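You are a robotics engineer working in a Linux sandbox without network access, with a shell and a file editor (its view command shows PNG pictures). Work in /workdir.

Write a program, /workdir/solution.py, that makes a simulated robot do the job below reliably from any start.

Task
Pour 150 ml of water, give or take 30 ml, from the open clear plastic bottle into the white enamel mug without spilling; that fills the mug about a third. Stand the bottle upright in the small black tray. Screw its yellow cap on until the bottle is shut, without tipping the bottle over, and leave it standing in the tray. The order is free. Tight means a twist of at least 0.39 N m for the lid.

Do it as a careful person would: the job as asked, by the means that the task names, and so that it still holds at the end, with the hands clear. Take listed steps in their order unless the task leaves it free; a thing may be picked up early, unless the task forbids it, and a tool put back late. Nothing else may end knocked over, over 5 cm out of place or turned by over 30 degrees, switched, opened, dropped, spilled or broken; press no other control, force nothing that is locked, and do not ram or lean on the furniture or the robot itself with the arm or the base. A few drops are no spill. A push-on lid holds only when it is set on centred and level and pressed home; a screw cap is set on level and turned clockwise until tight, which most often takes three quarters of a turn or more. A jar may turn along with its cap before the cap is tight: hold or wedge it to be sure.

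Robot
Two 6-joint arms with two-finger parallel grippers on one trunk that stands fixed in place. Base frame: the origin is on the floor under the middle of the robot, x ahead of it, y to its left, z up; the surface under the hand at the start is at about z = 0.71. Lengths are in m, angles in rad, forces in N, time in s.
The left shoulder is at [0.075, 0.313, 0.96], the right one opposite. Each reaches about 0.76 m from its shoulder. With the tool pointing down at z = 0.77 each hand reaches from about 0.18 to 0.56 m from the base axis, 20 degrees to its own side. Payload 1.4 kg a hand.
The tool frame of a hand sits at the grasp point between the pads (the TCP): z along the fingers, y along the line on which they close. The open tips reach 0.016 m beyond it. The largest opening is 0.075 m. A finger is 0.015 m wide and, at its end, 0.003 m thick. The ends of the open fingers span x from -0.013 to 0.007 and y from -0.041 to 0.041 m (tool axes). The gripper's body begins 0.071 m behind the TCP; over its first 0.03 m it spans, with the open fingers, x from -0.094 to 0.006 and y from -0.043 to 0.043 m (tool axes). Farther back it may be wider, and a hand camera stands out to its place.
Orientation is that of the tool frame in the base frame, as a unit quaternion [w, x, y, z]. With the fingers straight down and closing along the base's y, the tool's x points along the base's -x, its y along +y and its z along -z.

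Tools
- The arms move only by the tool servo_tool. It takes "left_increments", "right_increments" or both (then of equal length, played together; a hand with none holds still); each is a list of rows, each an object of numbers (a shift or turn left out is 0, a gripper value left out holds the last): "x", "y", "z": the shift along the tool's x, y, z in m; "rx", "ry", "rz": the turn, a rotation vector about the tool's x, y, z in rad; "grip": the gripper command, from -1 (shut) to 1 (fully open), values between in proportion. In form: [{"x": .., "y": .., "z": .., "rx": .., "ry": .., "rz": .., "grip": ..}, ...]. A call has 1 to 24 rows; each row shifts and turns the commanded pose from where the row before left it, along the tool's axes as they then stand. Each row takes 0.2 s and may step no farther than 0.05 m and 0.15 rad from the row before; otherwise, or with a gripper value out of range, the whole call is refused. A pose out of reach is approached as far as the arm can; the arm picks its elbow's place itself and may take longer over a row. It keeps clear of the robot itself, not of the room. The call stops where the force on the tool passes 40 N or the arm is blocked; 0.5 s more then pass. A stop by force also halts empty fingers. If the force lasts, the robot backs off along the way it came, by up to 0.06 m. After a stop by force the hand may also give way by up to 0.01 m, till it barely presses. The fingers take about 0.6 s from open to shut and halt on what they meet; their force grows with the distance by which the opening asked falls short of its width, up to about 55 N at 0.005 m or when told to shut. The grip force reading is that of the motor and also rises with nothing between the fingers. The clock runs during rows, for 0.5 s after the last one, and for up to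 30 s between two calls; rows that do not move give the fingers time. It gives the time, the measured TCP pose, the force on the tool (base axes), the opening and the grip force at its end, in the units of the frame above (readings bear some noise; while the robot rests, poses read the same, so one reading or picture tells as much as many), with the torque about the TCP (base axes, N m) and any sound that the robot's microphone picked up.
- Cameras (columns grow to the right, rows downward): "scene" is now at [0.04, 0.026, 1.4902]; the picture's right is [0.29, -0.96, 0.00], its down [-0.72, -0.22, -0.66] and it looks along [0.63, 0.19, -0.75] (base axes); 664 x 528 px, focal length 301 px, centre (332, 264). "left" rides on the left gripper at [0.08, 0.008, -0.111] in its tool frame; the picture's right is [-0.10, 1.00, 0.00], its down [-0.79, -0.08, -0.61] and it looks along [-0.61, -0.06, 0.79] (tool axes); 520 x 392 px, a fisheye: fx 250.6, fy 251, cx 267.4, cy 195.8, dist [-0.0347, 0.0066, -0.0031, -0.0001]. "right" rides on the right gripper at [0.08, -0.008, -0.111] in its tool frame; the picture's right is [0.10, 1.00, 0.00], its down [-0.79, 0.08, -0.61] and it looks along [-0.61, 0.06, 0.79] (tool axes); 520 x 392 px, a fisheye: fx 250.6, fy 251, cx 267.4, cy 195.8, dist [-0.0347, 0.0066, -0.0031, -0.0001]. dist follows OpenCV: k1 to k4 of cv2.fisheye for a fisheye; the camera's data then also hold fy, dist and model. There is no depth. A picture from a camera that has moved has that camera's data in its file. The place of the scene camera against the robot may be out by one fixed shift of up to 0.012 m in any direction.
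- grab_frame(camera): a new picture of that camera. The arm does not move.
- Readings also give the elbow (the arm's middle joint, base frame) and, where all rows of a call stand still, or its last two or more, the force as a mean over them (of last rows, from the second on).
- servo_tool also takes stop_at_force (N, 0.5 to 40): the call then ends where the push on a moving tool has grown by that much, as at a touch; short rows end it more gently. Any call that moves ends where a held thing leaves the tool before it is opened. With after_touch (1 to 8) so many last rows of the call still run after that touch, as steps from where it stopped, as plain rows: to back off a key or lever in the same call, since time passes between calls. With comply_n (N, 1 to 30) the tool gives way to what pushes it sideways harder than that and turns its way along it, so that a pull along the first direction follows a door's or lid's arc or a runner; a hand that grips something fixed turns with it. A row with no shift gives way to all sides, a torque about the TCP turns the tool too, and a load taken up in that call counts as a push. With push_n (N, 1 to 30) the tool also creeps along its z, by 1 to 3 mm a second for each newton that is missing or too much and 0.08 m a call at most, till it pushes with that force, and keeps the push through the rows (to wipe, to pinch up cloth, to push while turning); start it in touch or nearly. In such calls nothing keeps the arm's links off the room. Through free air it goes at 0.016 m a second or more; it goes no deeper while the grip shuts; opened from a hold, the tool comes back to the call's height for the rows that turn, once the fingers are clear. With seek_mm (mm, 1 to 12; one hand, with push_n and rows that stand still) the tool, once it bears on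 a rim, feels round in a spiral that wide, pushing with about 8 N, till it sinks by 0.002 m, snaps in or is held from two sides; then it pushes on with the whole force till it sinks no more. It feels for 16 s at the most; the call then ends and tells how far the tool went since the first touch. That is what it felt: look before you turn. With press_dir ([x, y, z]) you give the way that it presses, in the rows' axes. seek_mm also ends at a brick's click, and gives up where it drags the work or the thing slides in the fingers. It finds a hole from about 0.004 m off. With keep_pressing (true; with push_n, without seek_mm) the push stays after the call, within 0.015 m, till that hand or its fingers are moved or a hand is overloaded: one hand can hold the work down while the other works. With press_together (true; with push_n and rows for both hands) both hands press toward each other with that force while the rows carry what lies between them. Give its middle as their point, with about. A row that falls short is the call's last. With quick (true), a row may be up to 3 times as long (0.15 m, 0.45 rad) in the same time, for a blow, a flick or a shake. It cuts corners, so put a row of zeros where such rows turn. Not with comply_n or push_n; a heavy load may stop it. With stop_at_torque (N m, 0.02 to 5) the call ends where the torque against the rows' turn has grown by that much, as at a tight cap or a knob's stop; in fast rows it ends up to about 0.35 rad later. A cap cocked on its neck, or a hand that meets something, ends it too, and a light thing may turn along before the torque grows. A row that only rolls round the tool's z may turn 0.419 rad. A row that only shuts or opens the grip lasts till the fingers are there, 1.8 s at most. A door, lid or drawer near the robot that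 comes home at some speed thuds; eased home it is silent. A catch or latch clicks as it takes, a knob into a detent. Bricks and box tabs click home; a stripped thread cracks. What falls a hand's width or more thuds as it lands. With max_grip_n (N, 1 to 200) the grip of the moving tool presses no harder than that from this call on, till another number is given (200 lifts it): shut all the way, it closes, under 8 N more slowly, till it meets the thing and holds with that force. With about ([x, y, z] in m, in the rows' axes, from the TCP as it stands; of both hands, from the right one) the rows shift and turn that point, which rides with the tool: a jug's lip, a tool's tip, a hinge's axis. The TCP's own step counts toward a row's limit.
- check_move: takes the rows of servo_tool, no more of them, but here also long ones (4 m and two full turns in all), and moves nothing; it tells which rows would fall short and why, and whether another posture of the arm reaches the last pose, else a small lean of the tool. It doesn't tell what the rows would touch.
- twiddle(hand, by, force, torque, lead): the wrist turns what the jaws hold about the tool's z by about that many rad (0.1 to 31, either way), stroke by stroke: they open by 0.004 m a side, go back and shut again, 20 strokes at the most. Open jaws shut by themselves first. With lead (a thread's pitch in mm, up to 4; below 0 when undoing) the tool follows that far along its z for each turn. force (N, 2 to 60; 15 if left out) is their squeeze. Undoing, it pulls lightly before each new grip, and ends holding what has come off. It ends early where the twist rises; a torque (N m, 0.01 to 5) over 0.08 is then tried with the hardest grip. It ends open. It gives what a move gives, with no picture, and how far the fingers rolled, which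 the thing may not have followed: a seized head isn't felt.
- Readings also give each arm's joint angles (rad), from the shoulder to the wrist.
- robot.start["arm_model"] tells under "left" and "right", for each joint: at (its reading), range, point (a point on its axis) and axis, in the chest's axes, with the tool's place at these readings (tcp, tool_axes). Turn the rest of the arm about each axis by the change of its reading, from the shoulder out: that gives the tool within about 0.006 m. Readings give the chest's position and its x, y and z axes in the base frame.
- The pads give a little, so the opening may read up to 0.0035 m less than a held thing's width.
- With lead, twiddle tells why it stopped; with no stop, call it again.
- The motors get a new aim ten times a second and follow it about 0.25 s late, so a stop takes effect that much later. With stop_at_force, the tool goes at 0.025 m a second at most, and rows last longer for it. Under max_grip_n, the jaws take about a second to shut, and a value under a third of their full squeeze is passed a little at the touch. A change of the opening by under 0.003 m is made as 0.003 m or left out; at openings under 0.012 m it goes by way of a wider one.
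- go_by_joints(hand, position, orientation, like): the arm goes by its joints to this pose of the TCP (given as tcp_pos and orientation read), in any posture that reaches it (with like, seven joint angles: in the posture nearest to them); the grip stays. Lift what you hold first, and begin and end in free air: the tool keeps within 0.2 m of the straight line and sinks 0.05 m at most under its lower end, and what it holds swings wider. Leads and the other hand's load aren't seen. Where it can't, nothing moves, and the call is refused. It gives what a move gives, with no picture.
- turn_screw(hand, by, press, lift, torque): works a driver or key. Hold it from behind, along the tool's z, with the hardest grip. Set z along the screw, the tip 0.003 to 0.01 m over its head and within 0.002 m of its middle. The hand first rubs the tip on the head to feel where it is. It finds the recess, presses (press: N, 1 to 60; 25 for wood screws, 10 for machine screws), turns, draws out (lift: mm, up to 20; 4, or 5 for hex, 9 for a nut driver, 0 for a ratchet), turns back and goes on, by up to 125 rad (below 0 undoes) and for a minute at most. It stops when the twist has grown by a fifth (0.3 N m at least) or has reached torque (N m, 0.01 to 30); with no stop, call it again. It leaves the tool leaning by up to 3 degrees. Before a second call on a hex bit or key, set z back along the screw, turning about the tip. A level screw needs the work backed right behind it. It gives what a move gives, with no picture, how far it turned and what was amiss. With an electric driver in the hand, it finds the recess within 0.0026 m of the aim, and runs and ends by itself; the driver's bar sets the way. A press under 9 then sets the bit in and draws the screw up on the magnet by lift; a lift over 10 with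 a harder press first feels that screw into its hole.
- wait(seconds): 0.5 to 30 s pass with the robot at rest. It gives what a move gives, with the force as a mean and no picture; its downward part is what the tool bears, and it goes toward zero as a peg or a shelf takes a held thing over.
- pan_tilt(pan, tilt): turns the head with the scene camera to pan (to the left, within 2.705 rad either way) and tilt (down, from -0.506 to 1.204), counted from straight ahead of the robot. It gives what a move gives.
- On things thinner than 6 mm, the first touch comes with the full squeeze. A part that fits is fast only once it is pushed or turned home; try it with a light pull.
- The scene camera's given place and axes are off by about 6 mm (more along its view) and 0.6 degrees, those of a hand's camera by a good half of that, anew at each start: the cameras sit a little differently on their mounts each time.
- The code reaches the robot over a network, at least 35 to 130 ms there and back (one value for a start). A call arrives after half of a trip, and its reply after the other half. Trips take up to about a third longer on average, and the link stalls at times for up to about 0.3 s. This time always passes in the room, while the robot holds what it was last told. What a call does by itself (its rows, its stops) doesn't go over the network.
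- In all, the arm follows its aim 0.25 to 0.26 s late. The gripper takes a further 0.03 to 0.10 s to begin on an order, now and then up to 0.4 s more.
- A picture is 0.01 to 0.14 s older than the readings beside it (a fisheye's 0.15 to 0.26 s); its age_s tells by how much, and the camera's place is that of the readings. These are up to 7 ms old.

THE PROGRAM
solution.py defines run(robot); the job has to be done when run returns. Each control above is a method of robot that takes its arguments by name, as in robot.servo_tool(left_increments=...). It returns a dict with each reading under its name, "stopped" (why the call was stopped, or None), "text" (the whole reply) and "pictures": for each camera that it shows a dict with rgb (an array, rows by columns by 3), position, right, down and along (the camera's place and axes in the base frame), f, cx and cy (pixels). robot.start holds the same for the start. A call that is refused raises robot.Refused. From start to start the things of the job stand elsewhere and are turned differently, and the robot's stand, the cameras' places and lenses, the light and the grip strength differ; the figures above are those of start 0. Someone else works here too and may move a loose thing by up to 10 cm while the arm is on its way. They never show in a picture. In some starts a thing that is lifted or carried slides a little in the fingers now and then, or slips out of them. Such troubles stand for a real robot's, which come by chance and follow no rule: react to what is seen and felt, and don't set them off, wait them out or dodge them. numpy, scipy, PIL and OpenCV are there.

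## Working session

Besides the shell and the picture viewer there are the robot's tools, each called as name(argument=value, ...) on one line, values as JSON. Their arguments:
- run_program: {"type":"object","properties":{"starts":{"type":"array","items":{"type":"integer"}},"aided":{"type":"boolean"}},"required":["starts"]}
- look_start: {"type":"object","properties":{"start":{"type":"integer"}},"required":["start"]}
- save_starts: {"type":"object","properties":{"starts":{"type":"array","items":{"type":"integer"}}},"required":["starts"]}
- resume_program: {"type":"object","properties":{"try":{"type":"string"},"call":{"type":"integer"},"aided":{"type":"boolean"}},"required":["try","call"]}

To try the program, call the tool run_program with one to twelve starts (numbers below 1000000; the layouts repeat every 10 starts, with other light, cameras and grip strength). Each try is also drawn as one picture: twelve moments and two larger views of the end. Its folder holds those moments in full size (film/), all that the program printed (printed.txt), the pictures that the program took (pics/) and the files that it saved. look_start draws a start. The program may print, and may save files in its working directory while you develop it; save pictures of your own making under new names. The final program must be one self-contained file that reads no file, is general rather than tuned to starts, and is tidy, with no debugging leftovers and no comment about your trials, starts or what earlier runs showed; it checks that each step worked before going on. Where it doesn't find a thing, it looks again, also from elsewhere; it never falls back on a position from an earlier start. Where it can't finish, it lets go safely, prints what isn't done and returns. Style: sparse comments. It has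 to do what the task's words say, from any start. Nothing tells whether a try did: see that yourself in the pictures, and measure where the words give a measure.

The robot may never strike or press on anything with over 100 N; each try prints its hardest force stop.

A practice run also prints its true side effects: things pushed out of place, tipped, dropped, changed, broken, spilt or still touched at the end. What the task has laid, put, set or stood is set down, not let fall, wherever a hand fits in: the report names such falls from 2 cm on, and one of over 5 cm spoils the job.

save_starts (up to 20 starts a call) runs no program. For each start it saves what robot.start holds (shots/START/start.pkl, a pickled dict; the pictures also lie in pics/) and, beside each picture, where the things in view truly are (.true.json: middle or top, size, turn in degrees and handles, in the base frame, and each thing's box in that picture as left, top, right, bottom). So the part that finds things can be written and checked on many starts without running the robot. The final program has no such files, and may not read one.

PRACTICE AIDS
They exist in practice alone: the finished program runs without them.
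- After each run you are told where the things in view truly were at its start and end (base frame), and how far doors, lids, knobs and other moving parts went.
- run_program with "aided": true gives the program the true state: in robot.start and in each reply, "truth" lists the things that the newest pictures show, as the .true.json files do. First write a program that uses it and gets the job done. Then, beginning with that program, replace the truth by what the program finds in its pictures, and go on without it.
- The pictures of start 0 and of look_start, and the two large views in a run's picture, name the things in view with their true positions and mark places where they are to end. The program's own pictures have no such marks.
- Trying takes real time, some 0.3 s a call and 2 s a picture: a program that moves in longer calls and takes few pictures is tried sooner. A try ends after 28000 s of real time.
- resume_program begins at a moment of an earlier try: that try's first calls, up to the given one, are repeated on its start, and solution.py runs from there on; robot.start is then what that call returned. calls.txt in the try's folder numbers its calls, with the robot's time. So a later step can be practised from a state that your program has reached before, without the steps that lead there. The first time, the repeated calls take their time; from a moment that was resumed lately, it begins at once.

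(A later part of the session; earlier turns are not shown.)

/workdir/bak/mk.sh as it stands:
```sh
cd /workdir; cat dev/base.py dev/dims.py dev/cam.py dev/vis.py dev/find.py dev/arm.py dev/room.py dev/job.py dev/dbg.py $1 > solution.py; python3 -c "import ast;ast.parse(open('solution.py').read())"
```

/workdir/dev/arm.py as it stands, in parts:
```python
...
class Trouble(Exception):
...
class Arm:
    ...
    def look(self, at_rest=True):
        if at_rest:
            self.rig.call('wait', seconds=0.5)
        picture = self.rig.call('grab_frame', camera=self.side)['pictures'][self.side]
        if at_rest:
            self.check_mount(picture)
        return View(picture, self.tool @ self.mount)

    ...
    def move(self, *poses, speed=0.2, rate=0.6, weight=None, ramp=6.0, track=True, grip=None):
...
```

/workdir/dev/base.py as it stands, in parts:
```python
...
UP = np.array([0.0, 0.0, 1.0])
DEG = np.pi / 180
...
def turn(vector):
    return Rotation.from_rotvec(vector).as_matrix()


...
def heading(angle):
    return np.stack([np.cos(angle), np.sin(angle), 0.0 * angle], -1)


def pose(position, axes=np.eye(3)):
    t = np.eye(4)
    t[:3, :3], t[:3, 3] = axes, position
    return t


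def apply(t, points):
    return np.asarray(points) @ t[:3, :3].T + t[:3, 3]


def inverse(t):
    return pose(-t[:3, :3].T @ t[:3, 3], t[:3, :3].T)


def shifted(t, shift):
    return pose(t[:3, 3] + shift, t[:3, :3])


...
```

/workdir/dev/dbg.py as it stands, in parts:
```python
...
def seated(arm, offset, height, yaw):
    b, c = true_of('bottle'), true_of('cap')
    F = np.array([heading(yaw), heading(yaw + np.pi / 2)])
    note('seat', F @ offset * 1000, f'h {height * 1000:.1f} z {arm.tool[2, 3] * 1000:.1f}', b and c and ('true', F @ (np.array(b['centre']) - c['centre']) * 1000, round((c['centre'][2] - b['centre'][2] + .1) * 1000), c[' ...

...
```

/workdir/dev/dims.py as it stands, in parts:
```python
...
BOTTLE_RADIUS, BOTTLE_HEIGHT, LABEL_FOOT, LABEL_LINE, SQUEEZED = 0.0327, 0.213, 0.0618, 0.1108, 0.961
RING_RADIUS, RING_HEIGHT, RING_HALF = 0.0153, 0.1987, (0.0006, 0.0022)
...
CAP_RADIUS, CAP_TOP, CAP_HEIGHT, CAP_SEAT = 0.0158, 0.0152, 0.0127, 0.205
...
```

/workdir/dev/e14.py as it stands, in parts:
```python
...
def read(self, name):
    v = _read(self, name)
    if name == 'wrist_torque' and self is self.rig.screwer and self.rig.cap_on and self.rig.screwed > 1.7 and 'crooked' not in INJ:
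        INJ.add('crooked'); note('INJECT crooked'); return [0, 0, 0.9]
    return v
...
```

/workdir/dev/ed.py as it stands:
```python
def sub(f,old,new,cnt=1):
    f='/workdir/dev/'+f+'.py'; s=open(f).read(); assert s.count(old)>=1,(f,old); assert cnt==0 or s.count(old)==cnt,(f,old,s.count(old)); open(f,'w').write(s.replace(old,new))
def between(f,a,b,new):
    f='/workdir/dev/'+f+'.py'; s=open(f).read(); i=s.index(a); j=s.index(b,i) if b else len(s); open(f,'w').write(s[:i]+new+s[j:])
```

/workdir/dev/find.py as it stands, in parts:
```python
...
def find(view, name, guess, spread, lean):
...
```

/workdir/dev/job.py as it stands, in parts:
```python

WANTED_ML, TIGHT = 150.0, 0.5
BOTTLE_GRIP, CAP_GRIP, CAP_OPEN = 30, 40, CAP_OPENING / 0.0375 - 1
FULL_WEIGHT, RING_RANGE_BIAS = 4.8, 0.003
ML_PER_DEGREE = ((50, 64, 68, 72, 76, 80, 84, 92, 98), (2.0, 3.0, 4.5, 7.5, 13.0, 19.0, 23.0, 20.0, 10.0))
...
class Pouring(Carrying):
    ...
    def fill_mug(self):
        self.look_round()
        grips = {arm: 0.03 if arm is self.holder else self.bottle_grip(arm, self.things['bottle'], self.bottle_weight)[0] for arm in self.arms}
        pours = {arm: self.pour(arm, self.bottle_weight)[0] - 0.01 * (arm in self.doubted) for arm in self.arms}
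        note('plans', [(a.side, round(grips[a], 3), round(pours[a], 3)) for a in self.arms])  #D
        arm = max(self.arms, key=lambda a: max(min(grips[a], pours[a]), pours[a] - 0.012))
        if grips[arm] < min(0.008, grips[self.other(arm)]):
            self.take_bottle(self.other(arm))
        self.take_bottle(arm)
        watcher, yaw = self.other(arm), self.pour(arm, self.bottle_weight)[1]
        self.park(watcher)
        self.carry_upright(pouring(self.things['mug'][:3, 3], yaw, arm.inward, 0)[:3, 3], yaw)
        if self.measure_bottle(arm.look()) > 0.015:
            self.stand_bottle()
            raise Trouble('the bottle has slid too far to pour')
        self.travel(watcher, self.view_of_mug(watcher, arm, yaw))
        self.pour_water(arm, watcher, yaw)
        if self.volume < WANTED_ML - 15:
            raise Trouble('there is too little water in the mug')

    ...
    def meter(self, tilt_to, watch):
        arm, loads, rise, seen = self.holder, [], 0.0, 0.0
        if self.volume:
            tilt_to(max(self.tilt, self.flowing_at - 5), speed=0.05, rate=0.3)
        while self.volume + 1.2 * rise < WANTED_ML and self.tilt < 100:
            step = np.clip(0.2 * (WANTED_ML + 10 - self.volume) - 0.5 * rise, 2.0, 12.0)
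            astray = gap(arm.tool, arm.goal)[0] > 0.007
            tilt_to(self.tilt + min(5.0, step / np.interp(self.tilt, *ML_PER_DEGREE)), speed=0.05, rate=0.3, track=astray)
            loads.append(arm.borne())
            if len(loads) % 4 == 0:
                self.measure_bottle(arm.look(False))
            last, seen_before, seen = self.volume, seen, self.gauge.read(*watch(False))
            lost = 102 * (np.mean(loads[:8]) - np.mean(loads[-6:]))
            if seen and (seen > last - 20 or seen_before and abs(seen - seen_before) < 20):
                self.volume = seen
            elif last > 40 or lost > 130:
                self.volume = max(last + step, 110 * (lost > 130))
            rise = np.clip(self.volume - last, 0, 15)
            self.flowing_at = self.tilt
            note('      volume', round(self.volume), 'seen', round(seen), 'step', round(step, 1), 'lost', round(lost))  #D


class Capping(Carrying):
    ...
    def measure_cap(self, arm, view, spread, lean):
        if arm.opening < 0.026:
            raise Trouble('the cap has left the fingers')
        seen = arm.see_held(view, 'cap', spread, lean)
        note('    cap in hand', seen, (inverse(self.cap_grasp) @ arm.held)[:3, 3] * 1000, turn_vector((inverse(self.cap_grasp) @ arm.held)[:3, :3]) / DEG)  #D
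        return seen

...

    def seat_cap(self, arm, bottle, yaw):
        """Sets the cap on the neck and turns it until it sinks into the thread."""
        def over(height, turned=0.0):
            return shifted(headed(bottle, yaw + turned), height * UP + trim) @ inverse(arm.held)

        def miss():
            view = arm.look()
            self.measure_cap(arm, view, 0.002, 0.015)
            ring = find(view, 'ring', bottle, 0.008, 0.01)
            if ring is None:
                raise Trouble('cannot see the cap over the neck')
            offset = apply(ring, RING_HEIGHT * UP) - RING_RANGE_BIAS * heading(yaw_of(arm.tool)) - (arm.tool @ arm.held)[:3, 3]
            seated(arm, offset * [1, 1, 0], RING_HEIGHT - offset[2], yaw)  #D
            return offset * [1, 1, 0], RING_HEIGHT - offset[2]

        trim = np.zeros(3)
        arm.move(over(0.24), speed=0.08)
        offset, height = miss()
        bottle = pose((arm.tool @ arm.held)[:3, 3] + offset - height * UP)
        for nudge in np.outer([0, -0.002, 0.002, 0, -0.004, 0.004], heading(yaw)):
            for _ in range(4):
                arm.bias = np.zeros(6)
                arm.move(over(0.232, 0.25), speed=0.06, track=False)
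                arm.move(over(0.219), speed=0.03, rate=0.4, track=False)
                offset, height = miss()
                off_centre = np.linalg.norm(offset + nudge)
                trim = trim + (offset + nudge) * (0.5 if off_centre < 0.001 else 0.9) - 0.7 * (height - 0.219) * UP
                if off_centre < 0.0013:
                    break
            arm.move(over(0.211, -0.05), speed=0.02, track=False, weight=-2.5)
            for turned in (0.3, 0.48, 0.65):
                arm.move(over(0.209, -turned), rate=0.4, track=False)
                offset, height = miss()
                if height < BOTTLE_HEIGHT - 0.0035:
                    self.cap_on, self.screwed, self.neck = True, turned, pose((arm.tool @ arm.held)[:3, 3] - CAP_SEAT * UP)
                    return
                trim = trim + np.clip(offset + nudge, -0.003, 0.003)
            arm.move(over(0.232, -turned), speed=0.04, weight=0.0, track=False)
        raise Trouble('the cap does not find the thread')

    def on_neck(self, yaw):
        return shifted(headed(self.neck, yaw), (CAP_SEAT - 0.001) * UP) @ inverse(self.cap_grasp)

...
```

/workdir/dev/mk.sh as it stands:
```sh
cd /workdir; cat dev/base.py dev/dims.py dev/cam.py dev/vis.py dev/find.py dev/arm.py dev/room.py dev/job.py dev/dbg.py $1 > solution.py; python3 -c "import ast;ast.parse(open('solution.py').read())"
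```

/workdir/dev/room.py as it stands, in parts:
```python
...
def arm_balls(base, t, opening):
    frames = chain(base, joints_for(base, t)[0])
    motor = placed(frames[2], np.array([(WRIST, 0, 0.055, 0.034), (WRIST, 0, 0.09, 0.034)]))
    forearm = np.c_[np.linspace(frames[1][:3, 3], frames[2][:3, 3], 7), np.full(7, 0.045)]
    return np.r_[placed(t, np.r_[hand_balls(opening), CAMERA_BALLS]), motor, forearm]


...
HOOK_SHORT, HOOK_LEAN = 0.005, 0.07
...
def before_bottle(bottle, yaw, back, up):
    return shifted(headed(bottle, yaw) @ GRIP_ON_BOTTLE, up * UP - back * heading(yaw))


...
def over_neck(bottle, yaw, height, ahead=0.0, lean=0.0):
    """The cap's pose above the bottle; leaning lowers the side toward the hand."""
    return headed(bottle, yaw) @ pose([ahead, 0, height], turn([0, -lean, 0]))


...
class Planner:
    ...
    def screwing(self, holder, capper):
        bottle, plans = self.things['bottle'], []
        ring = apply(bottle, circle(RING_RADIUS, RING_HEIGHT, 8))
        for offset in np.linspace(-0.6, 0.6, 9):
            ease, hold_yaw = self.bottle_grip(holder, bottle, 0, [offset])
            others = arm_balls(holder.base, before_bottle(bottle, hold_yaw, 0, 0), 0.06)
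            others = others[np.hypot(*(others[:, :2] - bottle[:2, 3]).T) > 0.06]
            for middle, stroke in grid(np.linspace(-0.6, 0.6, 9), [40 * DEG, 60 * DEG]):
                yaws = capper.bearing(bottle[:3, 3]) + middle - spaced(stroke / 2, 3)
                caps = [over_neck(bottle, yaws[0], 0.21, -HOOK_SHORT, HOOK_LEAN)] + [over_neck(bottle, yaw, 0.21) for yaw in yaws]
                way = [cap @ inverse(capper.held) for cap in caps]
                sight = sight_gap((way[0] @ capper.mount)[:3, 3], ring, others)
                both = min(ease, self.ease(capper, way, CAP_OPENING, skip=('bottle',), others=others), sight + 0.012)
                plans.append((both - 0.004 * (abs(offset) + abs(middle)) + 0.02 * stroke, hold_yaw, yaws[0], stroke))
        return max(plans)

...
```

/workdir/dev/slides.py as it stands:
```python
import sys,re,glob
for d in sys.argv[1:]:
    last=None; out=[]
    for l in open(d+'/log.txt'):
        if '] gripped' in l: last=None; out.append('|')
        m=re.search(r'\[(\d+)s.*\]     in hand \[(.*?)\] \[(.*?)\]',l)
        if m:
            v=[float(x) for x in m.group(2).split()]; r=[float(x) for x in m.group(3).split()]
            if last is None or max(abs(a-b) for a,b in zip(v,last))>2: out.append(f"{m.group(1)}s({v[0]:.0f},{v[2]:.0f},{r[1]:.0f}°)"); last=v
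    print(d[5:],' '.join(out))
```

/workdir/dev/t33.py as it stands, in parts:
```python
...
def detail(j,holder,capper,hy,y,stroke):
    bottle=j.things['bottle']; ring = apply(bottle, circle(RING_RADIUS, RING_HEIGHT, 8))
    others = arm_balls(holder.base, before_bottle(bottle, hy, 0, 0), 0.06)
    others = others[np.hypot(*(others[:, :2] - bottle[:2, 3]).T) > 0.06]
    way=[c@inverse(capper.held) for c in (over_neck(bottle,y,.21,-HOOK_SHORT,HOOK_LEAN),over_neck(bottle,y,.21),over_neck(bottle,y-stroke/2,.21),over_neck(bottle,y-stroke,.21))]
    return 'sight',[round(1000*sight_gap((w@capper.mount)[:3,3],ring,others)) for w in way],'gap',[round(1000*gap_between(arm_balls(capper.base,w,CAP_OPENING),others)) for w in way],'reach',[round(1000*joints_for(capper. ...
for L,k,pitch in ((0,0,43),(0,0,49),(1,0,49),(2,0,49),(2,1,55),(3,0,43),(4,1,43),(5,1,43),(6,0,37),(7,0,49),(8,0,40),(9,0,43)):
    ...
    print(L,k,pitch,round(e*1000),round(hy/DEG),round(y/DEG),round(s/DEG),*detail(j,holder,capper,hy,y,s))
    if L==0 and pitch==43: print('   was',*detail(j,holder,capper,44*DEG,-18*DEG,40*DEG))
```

View /workdir/dev/m0.png

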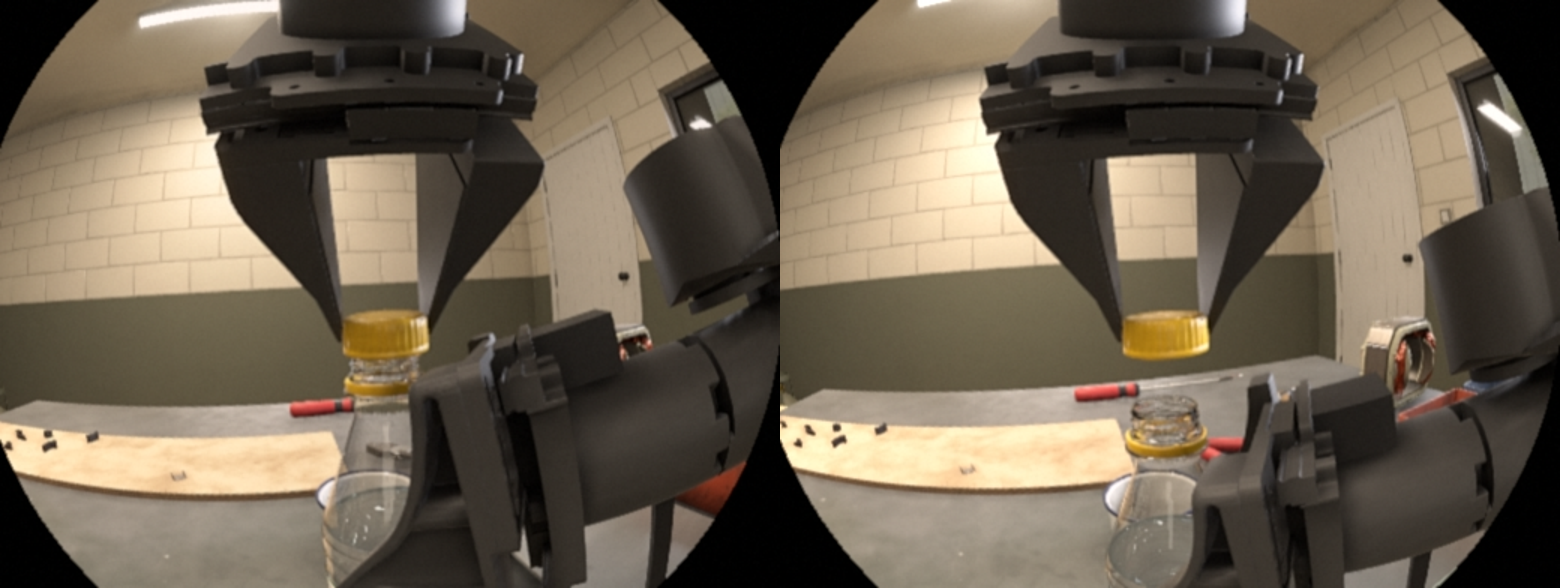

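```bash
cd /workdir; python3 - <<'EOF'
exec(open('/workdir/dev/ed.py').read())
sub('room','''            others = arm_balls(holder.base, before_bottle(bottle, hold_yaw, 0, 0), 0.06)
            others = others[np.hypot(*(others[:, :2] - bottle[:2, 3]).T) > 0.06]
''','''            holding = arm_balls(holder.base, before_bottle(bottle, hold_yaw, 0, 0), 0.06)
            others = holding[np.hypot(*(holding[:, :2] - bottle[:2, 3]).T) > 0.06]
''')
sub('room','ring, others)\n','ring, holding)\n')
s=open('/workdir/dev/t33.py').read()
s=s.replace("    others = others[np","    holding=others; others = others[np").replace("[:3,3],ring,others)","[:3,3],ring,holding)").replace("44*DEG,-18*DEG,40*DEG","57*DEG,-10.6*DEG,60*DEG")
open('/workdir/dev/t33.py','w').write(s)
EOF
python3 dev/t33.py
```

```text
0 0 43 39 63 -28 60 sight [10, 11, 13, 13] gap [43, 43, 42, 42] reach [102, 80, 77, 31] hold 21
   was sight [-4, -1, 13, 13] gap [41, 41, 43, 42] reach [81, 62, 84, 63] hold 21
0 0 49 36 63 -19 60 sight [6, 9, 13, 13] gap [42, 43, 43, 42] reach [69, 48, 55, 27] hold 21
1 0 49 40 68 -20 60 sight [11, 13, 13, 13] gap [42, 43, 42, 42] reach [92, 70, 67, 28] hold 27
2 0 49 42 63 -29 60 sight [13, 13, 13, 13] gap [43, 42, 42, 42] reach [86, 64, 61, 23] hold 27
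2 1 55 47 -42 59 60 sight [14, 14, 9, 6] gap [42, 42, 38, 36] reach [96, 85, 98, 85] hold 30
3 0 43 42 68 -29 60 sight [13, 13, 13, 13] gap [42, 43, 42, 42] reach [127, 105, 89, 31] hold 27
4 1 43 45 -67 65 60 sight [14, 14, 14, 1] gap [42, 43, 43, 43] reach [101, 82, 104, 82] hold 27
5 1 43 44 -56 65 60 sight [14, 14, 12, -1] gap [42, 42, 43, 35] reach [79, 60, 81, 60] hold 28
6 0 37 43 74 -26 60 sight [14, 14, 14, 14] gap [42, 43, 43, 43] reach [100, 112, 109, 70] hold 27
7 0 49 39 69 -19 60 sight [10, 12, 13, 13] gap [42, 43, 42, 42] reach [96, 74, 71, 32] hold 27
8 0 40 29 58 -27 40 sight [6, 7, 14, 14] gap [42, 43, 43, 42] reach [67, 45, 47, 28] hold 27
9 0 43 43 69 -31 60 sight [14, 14, 14, 14] gap [42, 43, 43, 43] reach [131, 116, 100, 42] hold 27
```

```bash
cd /workdir; python3 - <<'EOF'
exec(open('/workdir/dev/ed.py').read())
sub('room','sight + 0.012)','2 * sight + 0.014)')
between('job','    def seat_cap(self','    def on_neck(self','''    def seat_cap(self, arm, bottle, yaw):
        """Sets the cap down short of the neck, near side low, and slides it on until it hooks the neck and sinks."""
        def over(height, ahead=0.0, lean=0.0, turned=0.0):
            return over_neck(bottle, yaw + turned, height, ahead, lean) @ inverse(arm.held)

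        def miss():
            view = arm.look()
            self.measure_cap(arm, view, 0.002, 0.015)
            ring = find(view, 'ring', bottle, 0.009, 0.01)
            if ring is None:
                raise Trouble('cannot see the cap over the neck')
            offset = apply(ring, RING_HEIGHT * UP) - RING_RANGE_BIAS * heading(yaw) - (arm.tool @ arm.held)[:3, 3]
            seated(arm, offset * [1, 1, 0], RING_HEIGHT - offset[2], yaw)  #D
            return offset * [1, 1, 0], RING_HEIGHT - offset[2]

        arm.move(over(0.24), speed=0.08)
        offset, height = miss()
        bottle, trim = pose((arm.tool @ arm.held)[:3, 3] + offset - height * UP), 0.003 * UP
        for short in HOOK_SHORT * np.array([1, 1.6, 0.6, 2.2, 1]):
            for _ in range(4):
                arm.bias = np.zeros(6)
                arm.move(shifted(over(0.232, -short, HOOK_LEAN, 0.25), trim), speed=0.06, weight=0.0, track=False)
                arm.move(shifted(over(0.22, -short, HOOK_LEAN), trim), speed=0.03, rate=0.4, track=False)
                offset, height = miss()
                offset -= short * heading(yaw)
                if height < SUNK or (np.abs(offset @ turn(yaw * UP))[:2] < (0.002, 0.001)).all():
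                    break
                trim = trim + 0.9 * offset - 0.7 * (height - 0.22) * UP
            for place, weight in ((over(0.207, -short, HOOK_LEAN), 0.0), (over(0.207, 0.0, HOOK_LEAN), -1.5),
                                  (over(0.207, 0.009, HOOK_LEAN), -1.5), (over(0.206, 0.007), -2.5)):
                arm.move(shifted(place, trim), speed=0.015, rate=0.2, weight=weight, track=False)
            if miss()[1] < SUNK:
                self.cap_on, self.screwed = True, 0.0
                self.neck = bottle = pose((arm.tool @ arm.held)[:3, 3] - CAP_SEAT * UP)
                arm.move(over(CAP_SEAT), speed=0.03, track=False)
                return
            arm.move(shifted(over(0.232), trim), speed=0.04, weight=0.0, track=False)
        raise Trouble('the cap does not go onto the neck')

''')
sub('job','FULL_WEIGHT, RING_RANGE_BIAS = 4.8, 0.003','FULL_WEIGHT, RING_RANGE_BIAS, SUNK = 4.8, 0.002, BOTTLE_HEIGHT - 0.0035')
EOF
python3 dev/t33.py | cut -c1-60; python3 dev/vols.py runs/03[2456]* | cut -c1-200; cat dev/vols.py
```

```text
0 0 43 39 63 -28 60 sight [10, 11, 13, 13] gap [43, 43, 42, 
   was sight [-4, -1, 13, 13] gap [41, 41, 43, 42] reach [81
0 0 49 39 63 -19 60 sight [6, 9, 13, 13] gap [42, 43, 43, 42
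1 0 49 44 68 -20 60 sight [11, 13, 13, 13] gap [42, 43, 42, 
2 0 49 46 55 -29 60 sight [8, 10, 14, 14] gap [42, 43, 42, 4
2 1 55 48 -42 93 60 sight [14, 14, 14, 10] gap [42, 42, 43, 
3 0 43 45 60 -29 60 sight [8, 10, 13, 13] gap [43, 43, 42, 4
4 1 43 46 -59 73 60 sight [13, 13, 13, 1] gap [42, 43, 43, 4
5 1 43 47 -48 82 60 sight [14, 14, 14, 0] gap [42, 43, 43, 4
6 0 37 45 65 -26 60 sight [9, 10, 13, 13] gap [43, 43, 42, 4
7 0 49 44 69 -19 60 sight [10, 12, 13, 13] gap [42, 43, 42, 
8 0 40 37 58 -27 40 sight [6, 7, 14, 14] gap [42, 43, 43, 42
9 0 43 44 69 -22 60 sight [10, 12, 14, 14] gap [43, 43, 42, 
032:30 80.2/80.2:12 80.8/80.7:29 81.4/81.5:24 82.0/81.8:49 82.5/82.7:53 83.1/82.6:66 83.6/84.1:70 84.2/84.0:80 84.7/84.8:97 84.9/84.6:112 85.0/85.0:107 85.5/86.0:121 85.6/85.4:131 85.6/85.4:138 85.7/8
032:32 81.4/81.1:22 82.0/81.8:32 82.5/82.6:34 83.1/83.4:51 83.6/83.6:68 84.1/83.9:82 84.5/84.6:87 85.0/85.3:97 85.4/85.0:107 85.6/86.0:116 85.8/86.1:129 85.9/85.4:136 86.0/86.2:133 86.2/86.0:148 =>150
032:33 80.8/81.0:12 81.4/81.3:22 82.0/81.6:34 82.5/83.4:44 83.1/82.8:49 83.6/83.9:58 84.2/84.0:78 84.6/84.7:80 85.1/84.9:92 85.4/85.9:95 86.0/85.9:119 86.0/85.9:124 86.3/85.9:129 86.4/86.3:131 86.6/86
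032:34 83.6/84.2:0 83.8/83.0:46 84.1/84.2:53 84.3/84.4:58 84.5/84.8:66 84.7/84.6:63 84.8/85.3:78 84.9/85.0:90 85.1/85.0:87 85.2/84.9:90 85.3/85.8:87 85.3/85.0:90 =>99 81.0/81.0:97 81.6/81.6:102 82.0/8
032:35 83.1/83.0:41 83.6/83.6:41 84.2/84.1:58 84.7/84.5:68 85.2/85.1:80 85.7/86.6:87 86.2/86.2:102 86.4/86.1:107 86.7/86.3:116 86.9/87.7:124 87.1/86.3:129 87.2/87.5:133 87.4/86.6:138 87.5/88.2:143 87.
032:36 
032:37 83.1/82.8:36 83.6/83.6:0 84.2/84.9:51 84.7/84.3:61 85.2/84.9:66 85.8/85.8:78 86.2/86.0:82 86.8/86.9:87 87.3/87.2:104 87.5/87.2:109 87.8/88.0:121 87.9/87.9:131 88.0/87.6:138 88.1/88.1:141 88.2/8
032:38 82.0/81.5:49 82.5/83.5:49 83.1/82.2:70 83.6/84.4:70 84.1/83.6:92 84.4/84.3:90 84.9/84.7:99 85.2/85.6:109 85.5/85.1:121 85.5/85.8:136 =>143
032:39 82.0/82.2:24 82.5/82.1:0 83.1/83.3:39 83.6/83.9:44 84.2/84.4:56 84.7/84.2:66 85.2/85.9:75 85.8/85.9:82 86.3/85.7:92 86.7/86.7:99 87.1/87.5:116 87.2/87.0:124 87.3/87.2:129 87.5/87.5:131 87.7/88.
032:41 79.5/79.4:17 80.2/79.7:17 80.8/80.6:22 81.4/81.4:27 82.0/82.0:44 82.5/82.7:58 83.1/83.3:66 83.6/83.7:70 84.2/84.0:82 84.6/85.1:95 84.9/84.7:102 85.3/85.3:112 85.5/84.6:119 85.7/86.2:131 85.8/85
034:36 79.5/79.3:68 80.1/79.9:68 80.7/80.9:75 81.3/81.4:85 81.8/81.9:102 82.0/82.6:121 82.1/81.8:126 82.3/81.9:131 82.5/82.9:136 82.6/82.8:148 =>160
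034:38 80.2/79.7:44 80.8/80.9:56 81.4/81.2:58 82.0/82.4:80 82.4/82.3:95 82.7/82.8:107 82.9/82.9:116 83.0/82.2:121 83.3/83.3:129 83.4/83.5:131 83.6/83.5:146 =>158
034:41 81.4/81.1:17 82.0/82.4:24 82.5/82.3:32 83.1/83.1:44 83.6/83.9:58 84.2/84.5:66 84.7/84.5:70 85.2/85.3:85 85.6/85.8:97 85.9/85.8:102 86.3/86.2:109 86.6/86.4:121 86.7/86.6:131 86.8/86.5:133 86.9/8
034:46 79.5/79.5:49 80.2/80.2:61 80.8/80.4:70 81.4/81.3:75 82.0/81.9:95 82.2/82.7:107 82.5/82.5:116 82.6/82.9:129 82.7/82.8:136 82.8/82.7:136 83.0/82.8:141 83.1/83.1:150 =>160
034:54 80.8/80.5:15 81.4/81.9:24 82.0/81.4:24 82.5/82.8:27 83.1/82.9:44 83.6/84.0:51 84.2/84.1:63 84.7/84.4:78 85.1/85.0:87 85.5/85.8:85 86.1/86.1:102 86.3/86.5:109 86.6/86.1:143 =>141
034:56 78.8/78.3:34 79.5/80.2:63 80.1/80.1:70 80.8/80.2:82 81.3/81.4:90 81.8/82.3:102 82.0/82.0:121 82.1/81.7:119 82.5/83.0:126 82.7/82.8:141 =>155
035:60 80.2/80.4:15 80.8/80.7:24 81.4/81.2:32 82.0/81.9:46 82.5/82.5:56 83.1/83.8:61 83.6/83.8:82 84.0/83.9:90 84.5/84.3:97 84.8/85.2:112 85.0/84.8:121 85.1/85.0:121 85.4/85.6:131 85.5/85.2:141 =>153
035:61 82.5/82.2:36 83.1/83.6:41 83.6/83.8:49 84.2/84.0:58 84.7/84.3:66 85.2/85.0:73 85.8/86.2:75 86.3/85.8:95 86.6/87.2:104 86.8/86.7:114 87.0/87.3:121 87.2/86.5:133 87.3/87.4:131 87.6/87.9:146 =>158
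035:62 80.2/80.4:12 80.8/80.4:17 81.4/81.5:15 82.0/82.1:32 82.5/82.6:49 83.1/83.1:51 83.6/83.7:56 84.2/83.5:73 84.6/84.3:80 85.1/85.1:92 85.5/85.6:99 85.8/85.3:109 86.1/85.8:116 86.3/86.6:119 86.6/87.
035:65 80.8/80.8:15 81.4/81.5:15 82.0/81.9:24 82.5/82.8:32 83.1/82.8:41 83.6/83.9:58 84.2/83.8:75 84.6/85.3:82 85.1/85.1:92 85.5/84.7:99 85.9/86.6:112 86.0/85.3:119 86.2/87.2:126 86.4/85.8:136 86.5/86
035:67 78.8/79.1:2 79.5/79.5:22 80.2/80.1:24 80.8/80.5:29 81.4/81.6:34 82.0/81.5:58 82.5/83.7:68 83.1/82.6:87 83.4/83.8:90 84.0/84.2:114 84.0/83.4:121 84.2/83.8:116 84.6/84.9:126 84.7/85.4:131 84.8/84
035:69 83.1/87.2:148 78.3/78.1:160 =>158
036:70 80.2/80.1:19 80.8/80.4:32 81.4/81.3:34 82.0/81.6:41 82.5/82.2:51 83.1/82.4:56 83.6/83.0:61 84.2/83.7:75 84.6/84.4:85 85.0/84.7:97 85.3/84.7:109 85.5/84.6:109 86.0/85.6:119 86.1/85.5:124 86.3/86
036:73 79.5/79.9:7 80.2/80.4:5 80.8/80.4:19 81.4/81.6:32 82.0/81.6:39 82.5/81.9:51 83.1/82.7:58 83.6/83.1:68 84.2/83.5:78 84.7/85.3:87 85.1/85.8:107 85.3/86.1:121 85.3/86.1:131 85.4/86.7:138 85.5/86.4
036:74 82.0/82.1:39 82.5/82.8:53 83.1/83.2:63 83.6/83.7:70 84.2/84.2:87 84.5/84.7:97 84.8/84.8:107 85.1/84.8:107 85.6/85.4:116 85.7/85.5:129 85.8/85.5:138 85.9/85.5:136 86.1/86.0:148 =>160
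036:77 84.2/84.0:51 84.7/84.6:58 85.2/85.2:56 85.8/86.4:68 86.3/87.0:90 86.6/87.0:99 86.9/87.5:107 87.2/87.3:109 87.7/87.9:119 87.8/88.4:124 88.0/88.4:131 88.1/88.4:141 =>155
import re,sys
for d in sys.argv[1:]:
    out=[]
    for l in open(d+'/log.txt'):
        m=re.search(r'\] tilt ([\d.]+) read ([\d.]+)',l)
        if m: t=m
        m=re.search(r'volume (\d+) seen (\d+)',l)
        if m and int(m[1]): out.append(f'{t[1]}/{t[2]}:{m[2]}')
        m=re.search(r'final volume ([\d.]+)',l)
        if m: out.append(f'=>{float(m[1]):.0f}')
    print(d.split('/')[-1].replace('_start',':'),' '.join(out))
```

```bash
cd /workdir; python3 - <<'EOF'
exec(open('/workdir/dev/ed.py').read())
sub('job','WANTED_ML, TIGHT = 150.0, 0.5','WANTED_ML, AFTER_RUN_ML, TIGHT = 150.0, 7.0, 0.5')
sub('job','''        while self.volume + 1.2 * rise < WANTED_ML and self.tilt < 100:
            step = np.clip(0.2 * (WANTED_ML + 10 - self.volume) - 0.5 * rise, 2.0, 12.0)''','''        while self.volume + 1.2 * rise + AFTER_RUN_ML < WANTED_ML and self.tilt < 100:
            step = np.clip(0.2 * (WANTED_ML + 5 - self.volume) - 0.5 * rise, 2.0, 12.0)''')
sub('job','if self.volume < WANTED_ML - 15:','if self.volume < WANTED_ML - 16:')
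EOF
sh dev/mk.sh; cat dev/sum.sh
```

```text
for r in /workdir/runs/$1_*; do echo "== $(basename $r) $(grep 'final vol' $r/log.txt | awk '{printf "%.0f ", $NF}') $(grep ' screw ' $r/log.txt | tail -1 | cut -d']' -f2 | cut -c1-48) seats $(grep -c '] seat ' $r/log.txt)"; grep "TROUBLE" $r/log.txt | cut -c1-120; grep "!!" $r/log.txt | grep -v "left the tool" | cut -c1-200 | head -3; done
cd /workdir; python3 dev/slides.py runs/$1_* | cut -c1-250
```

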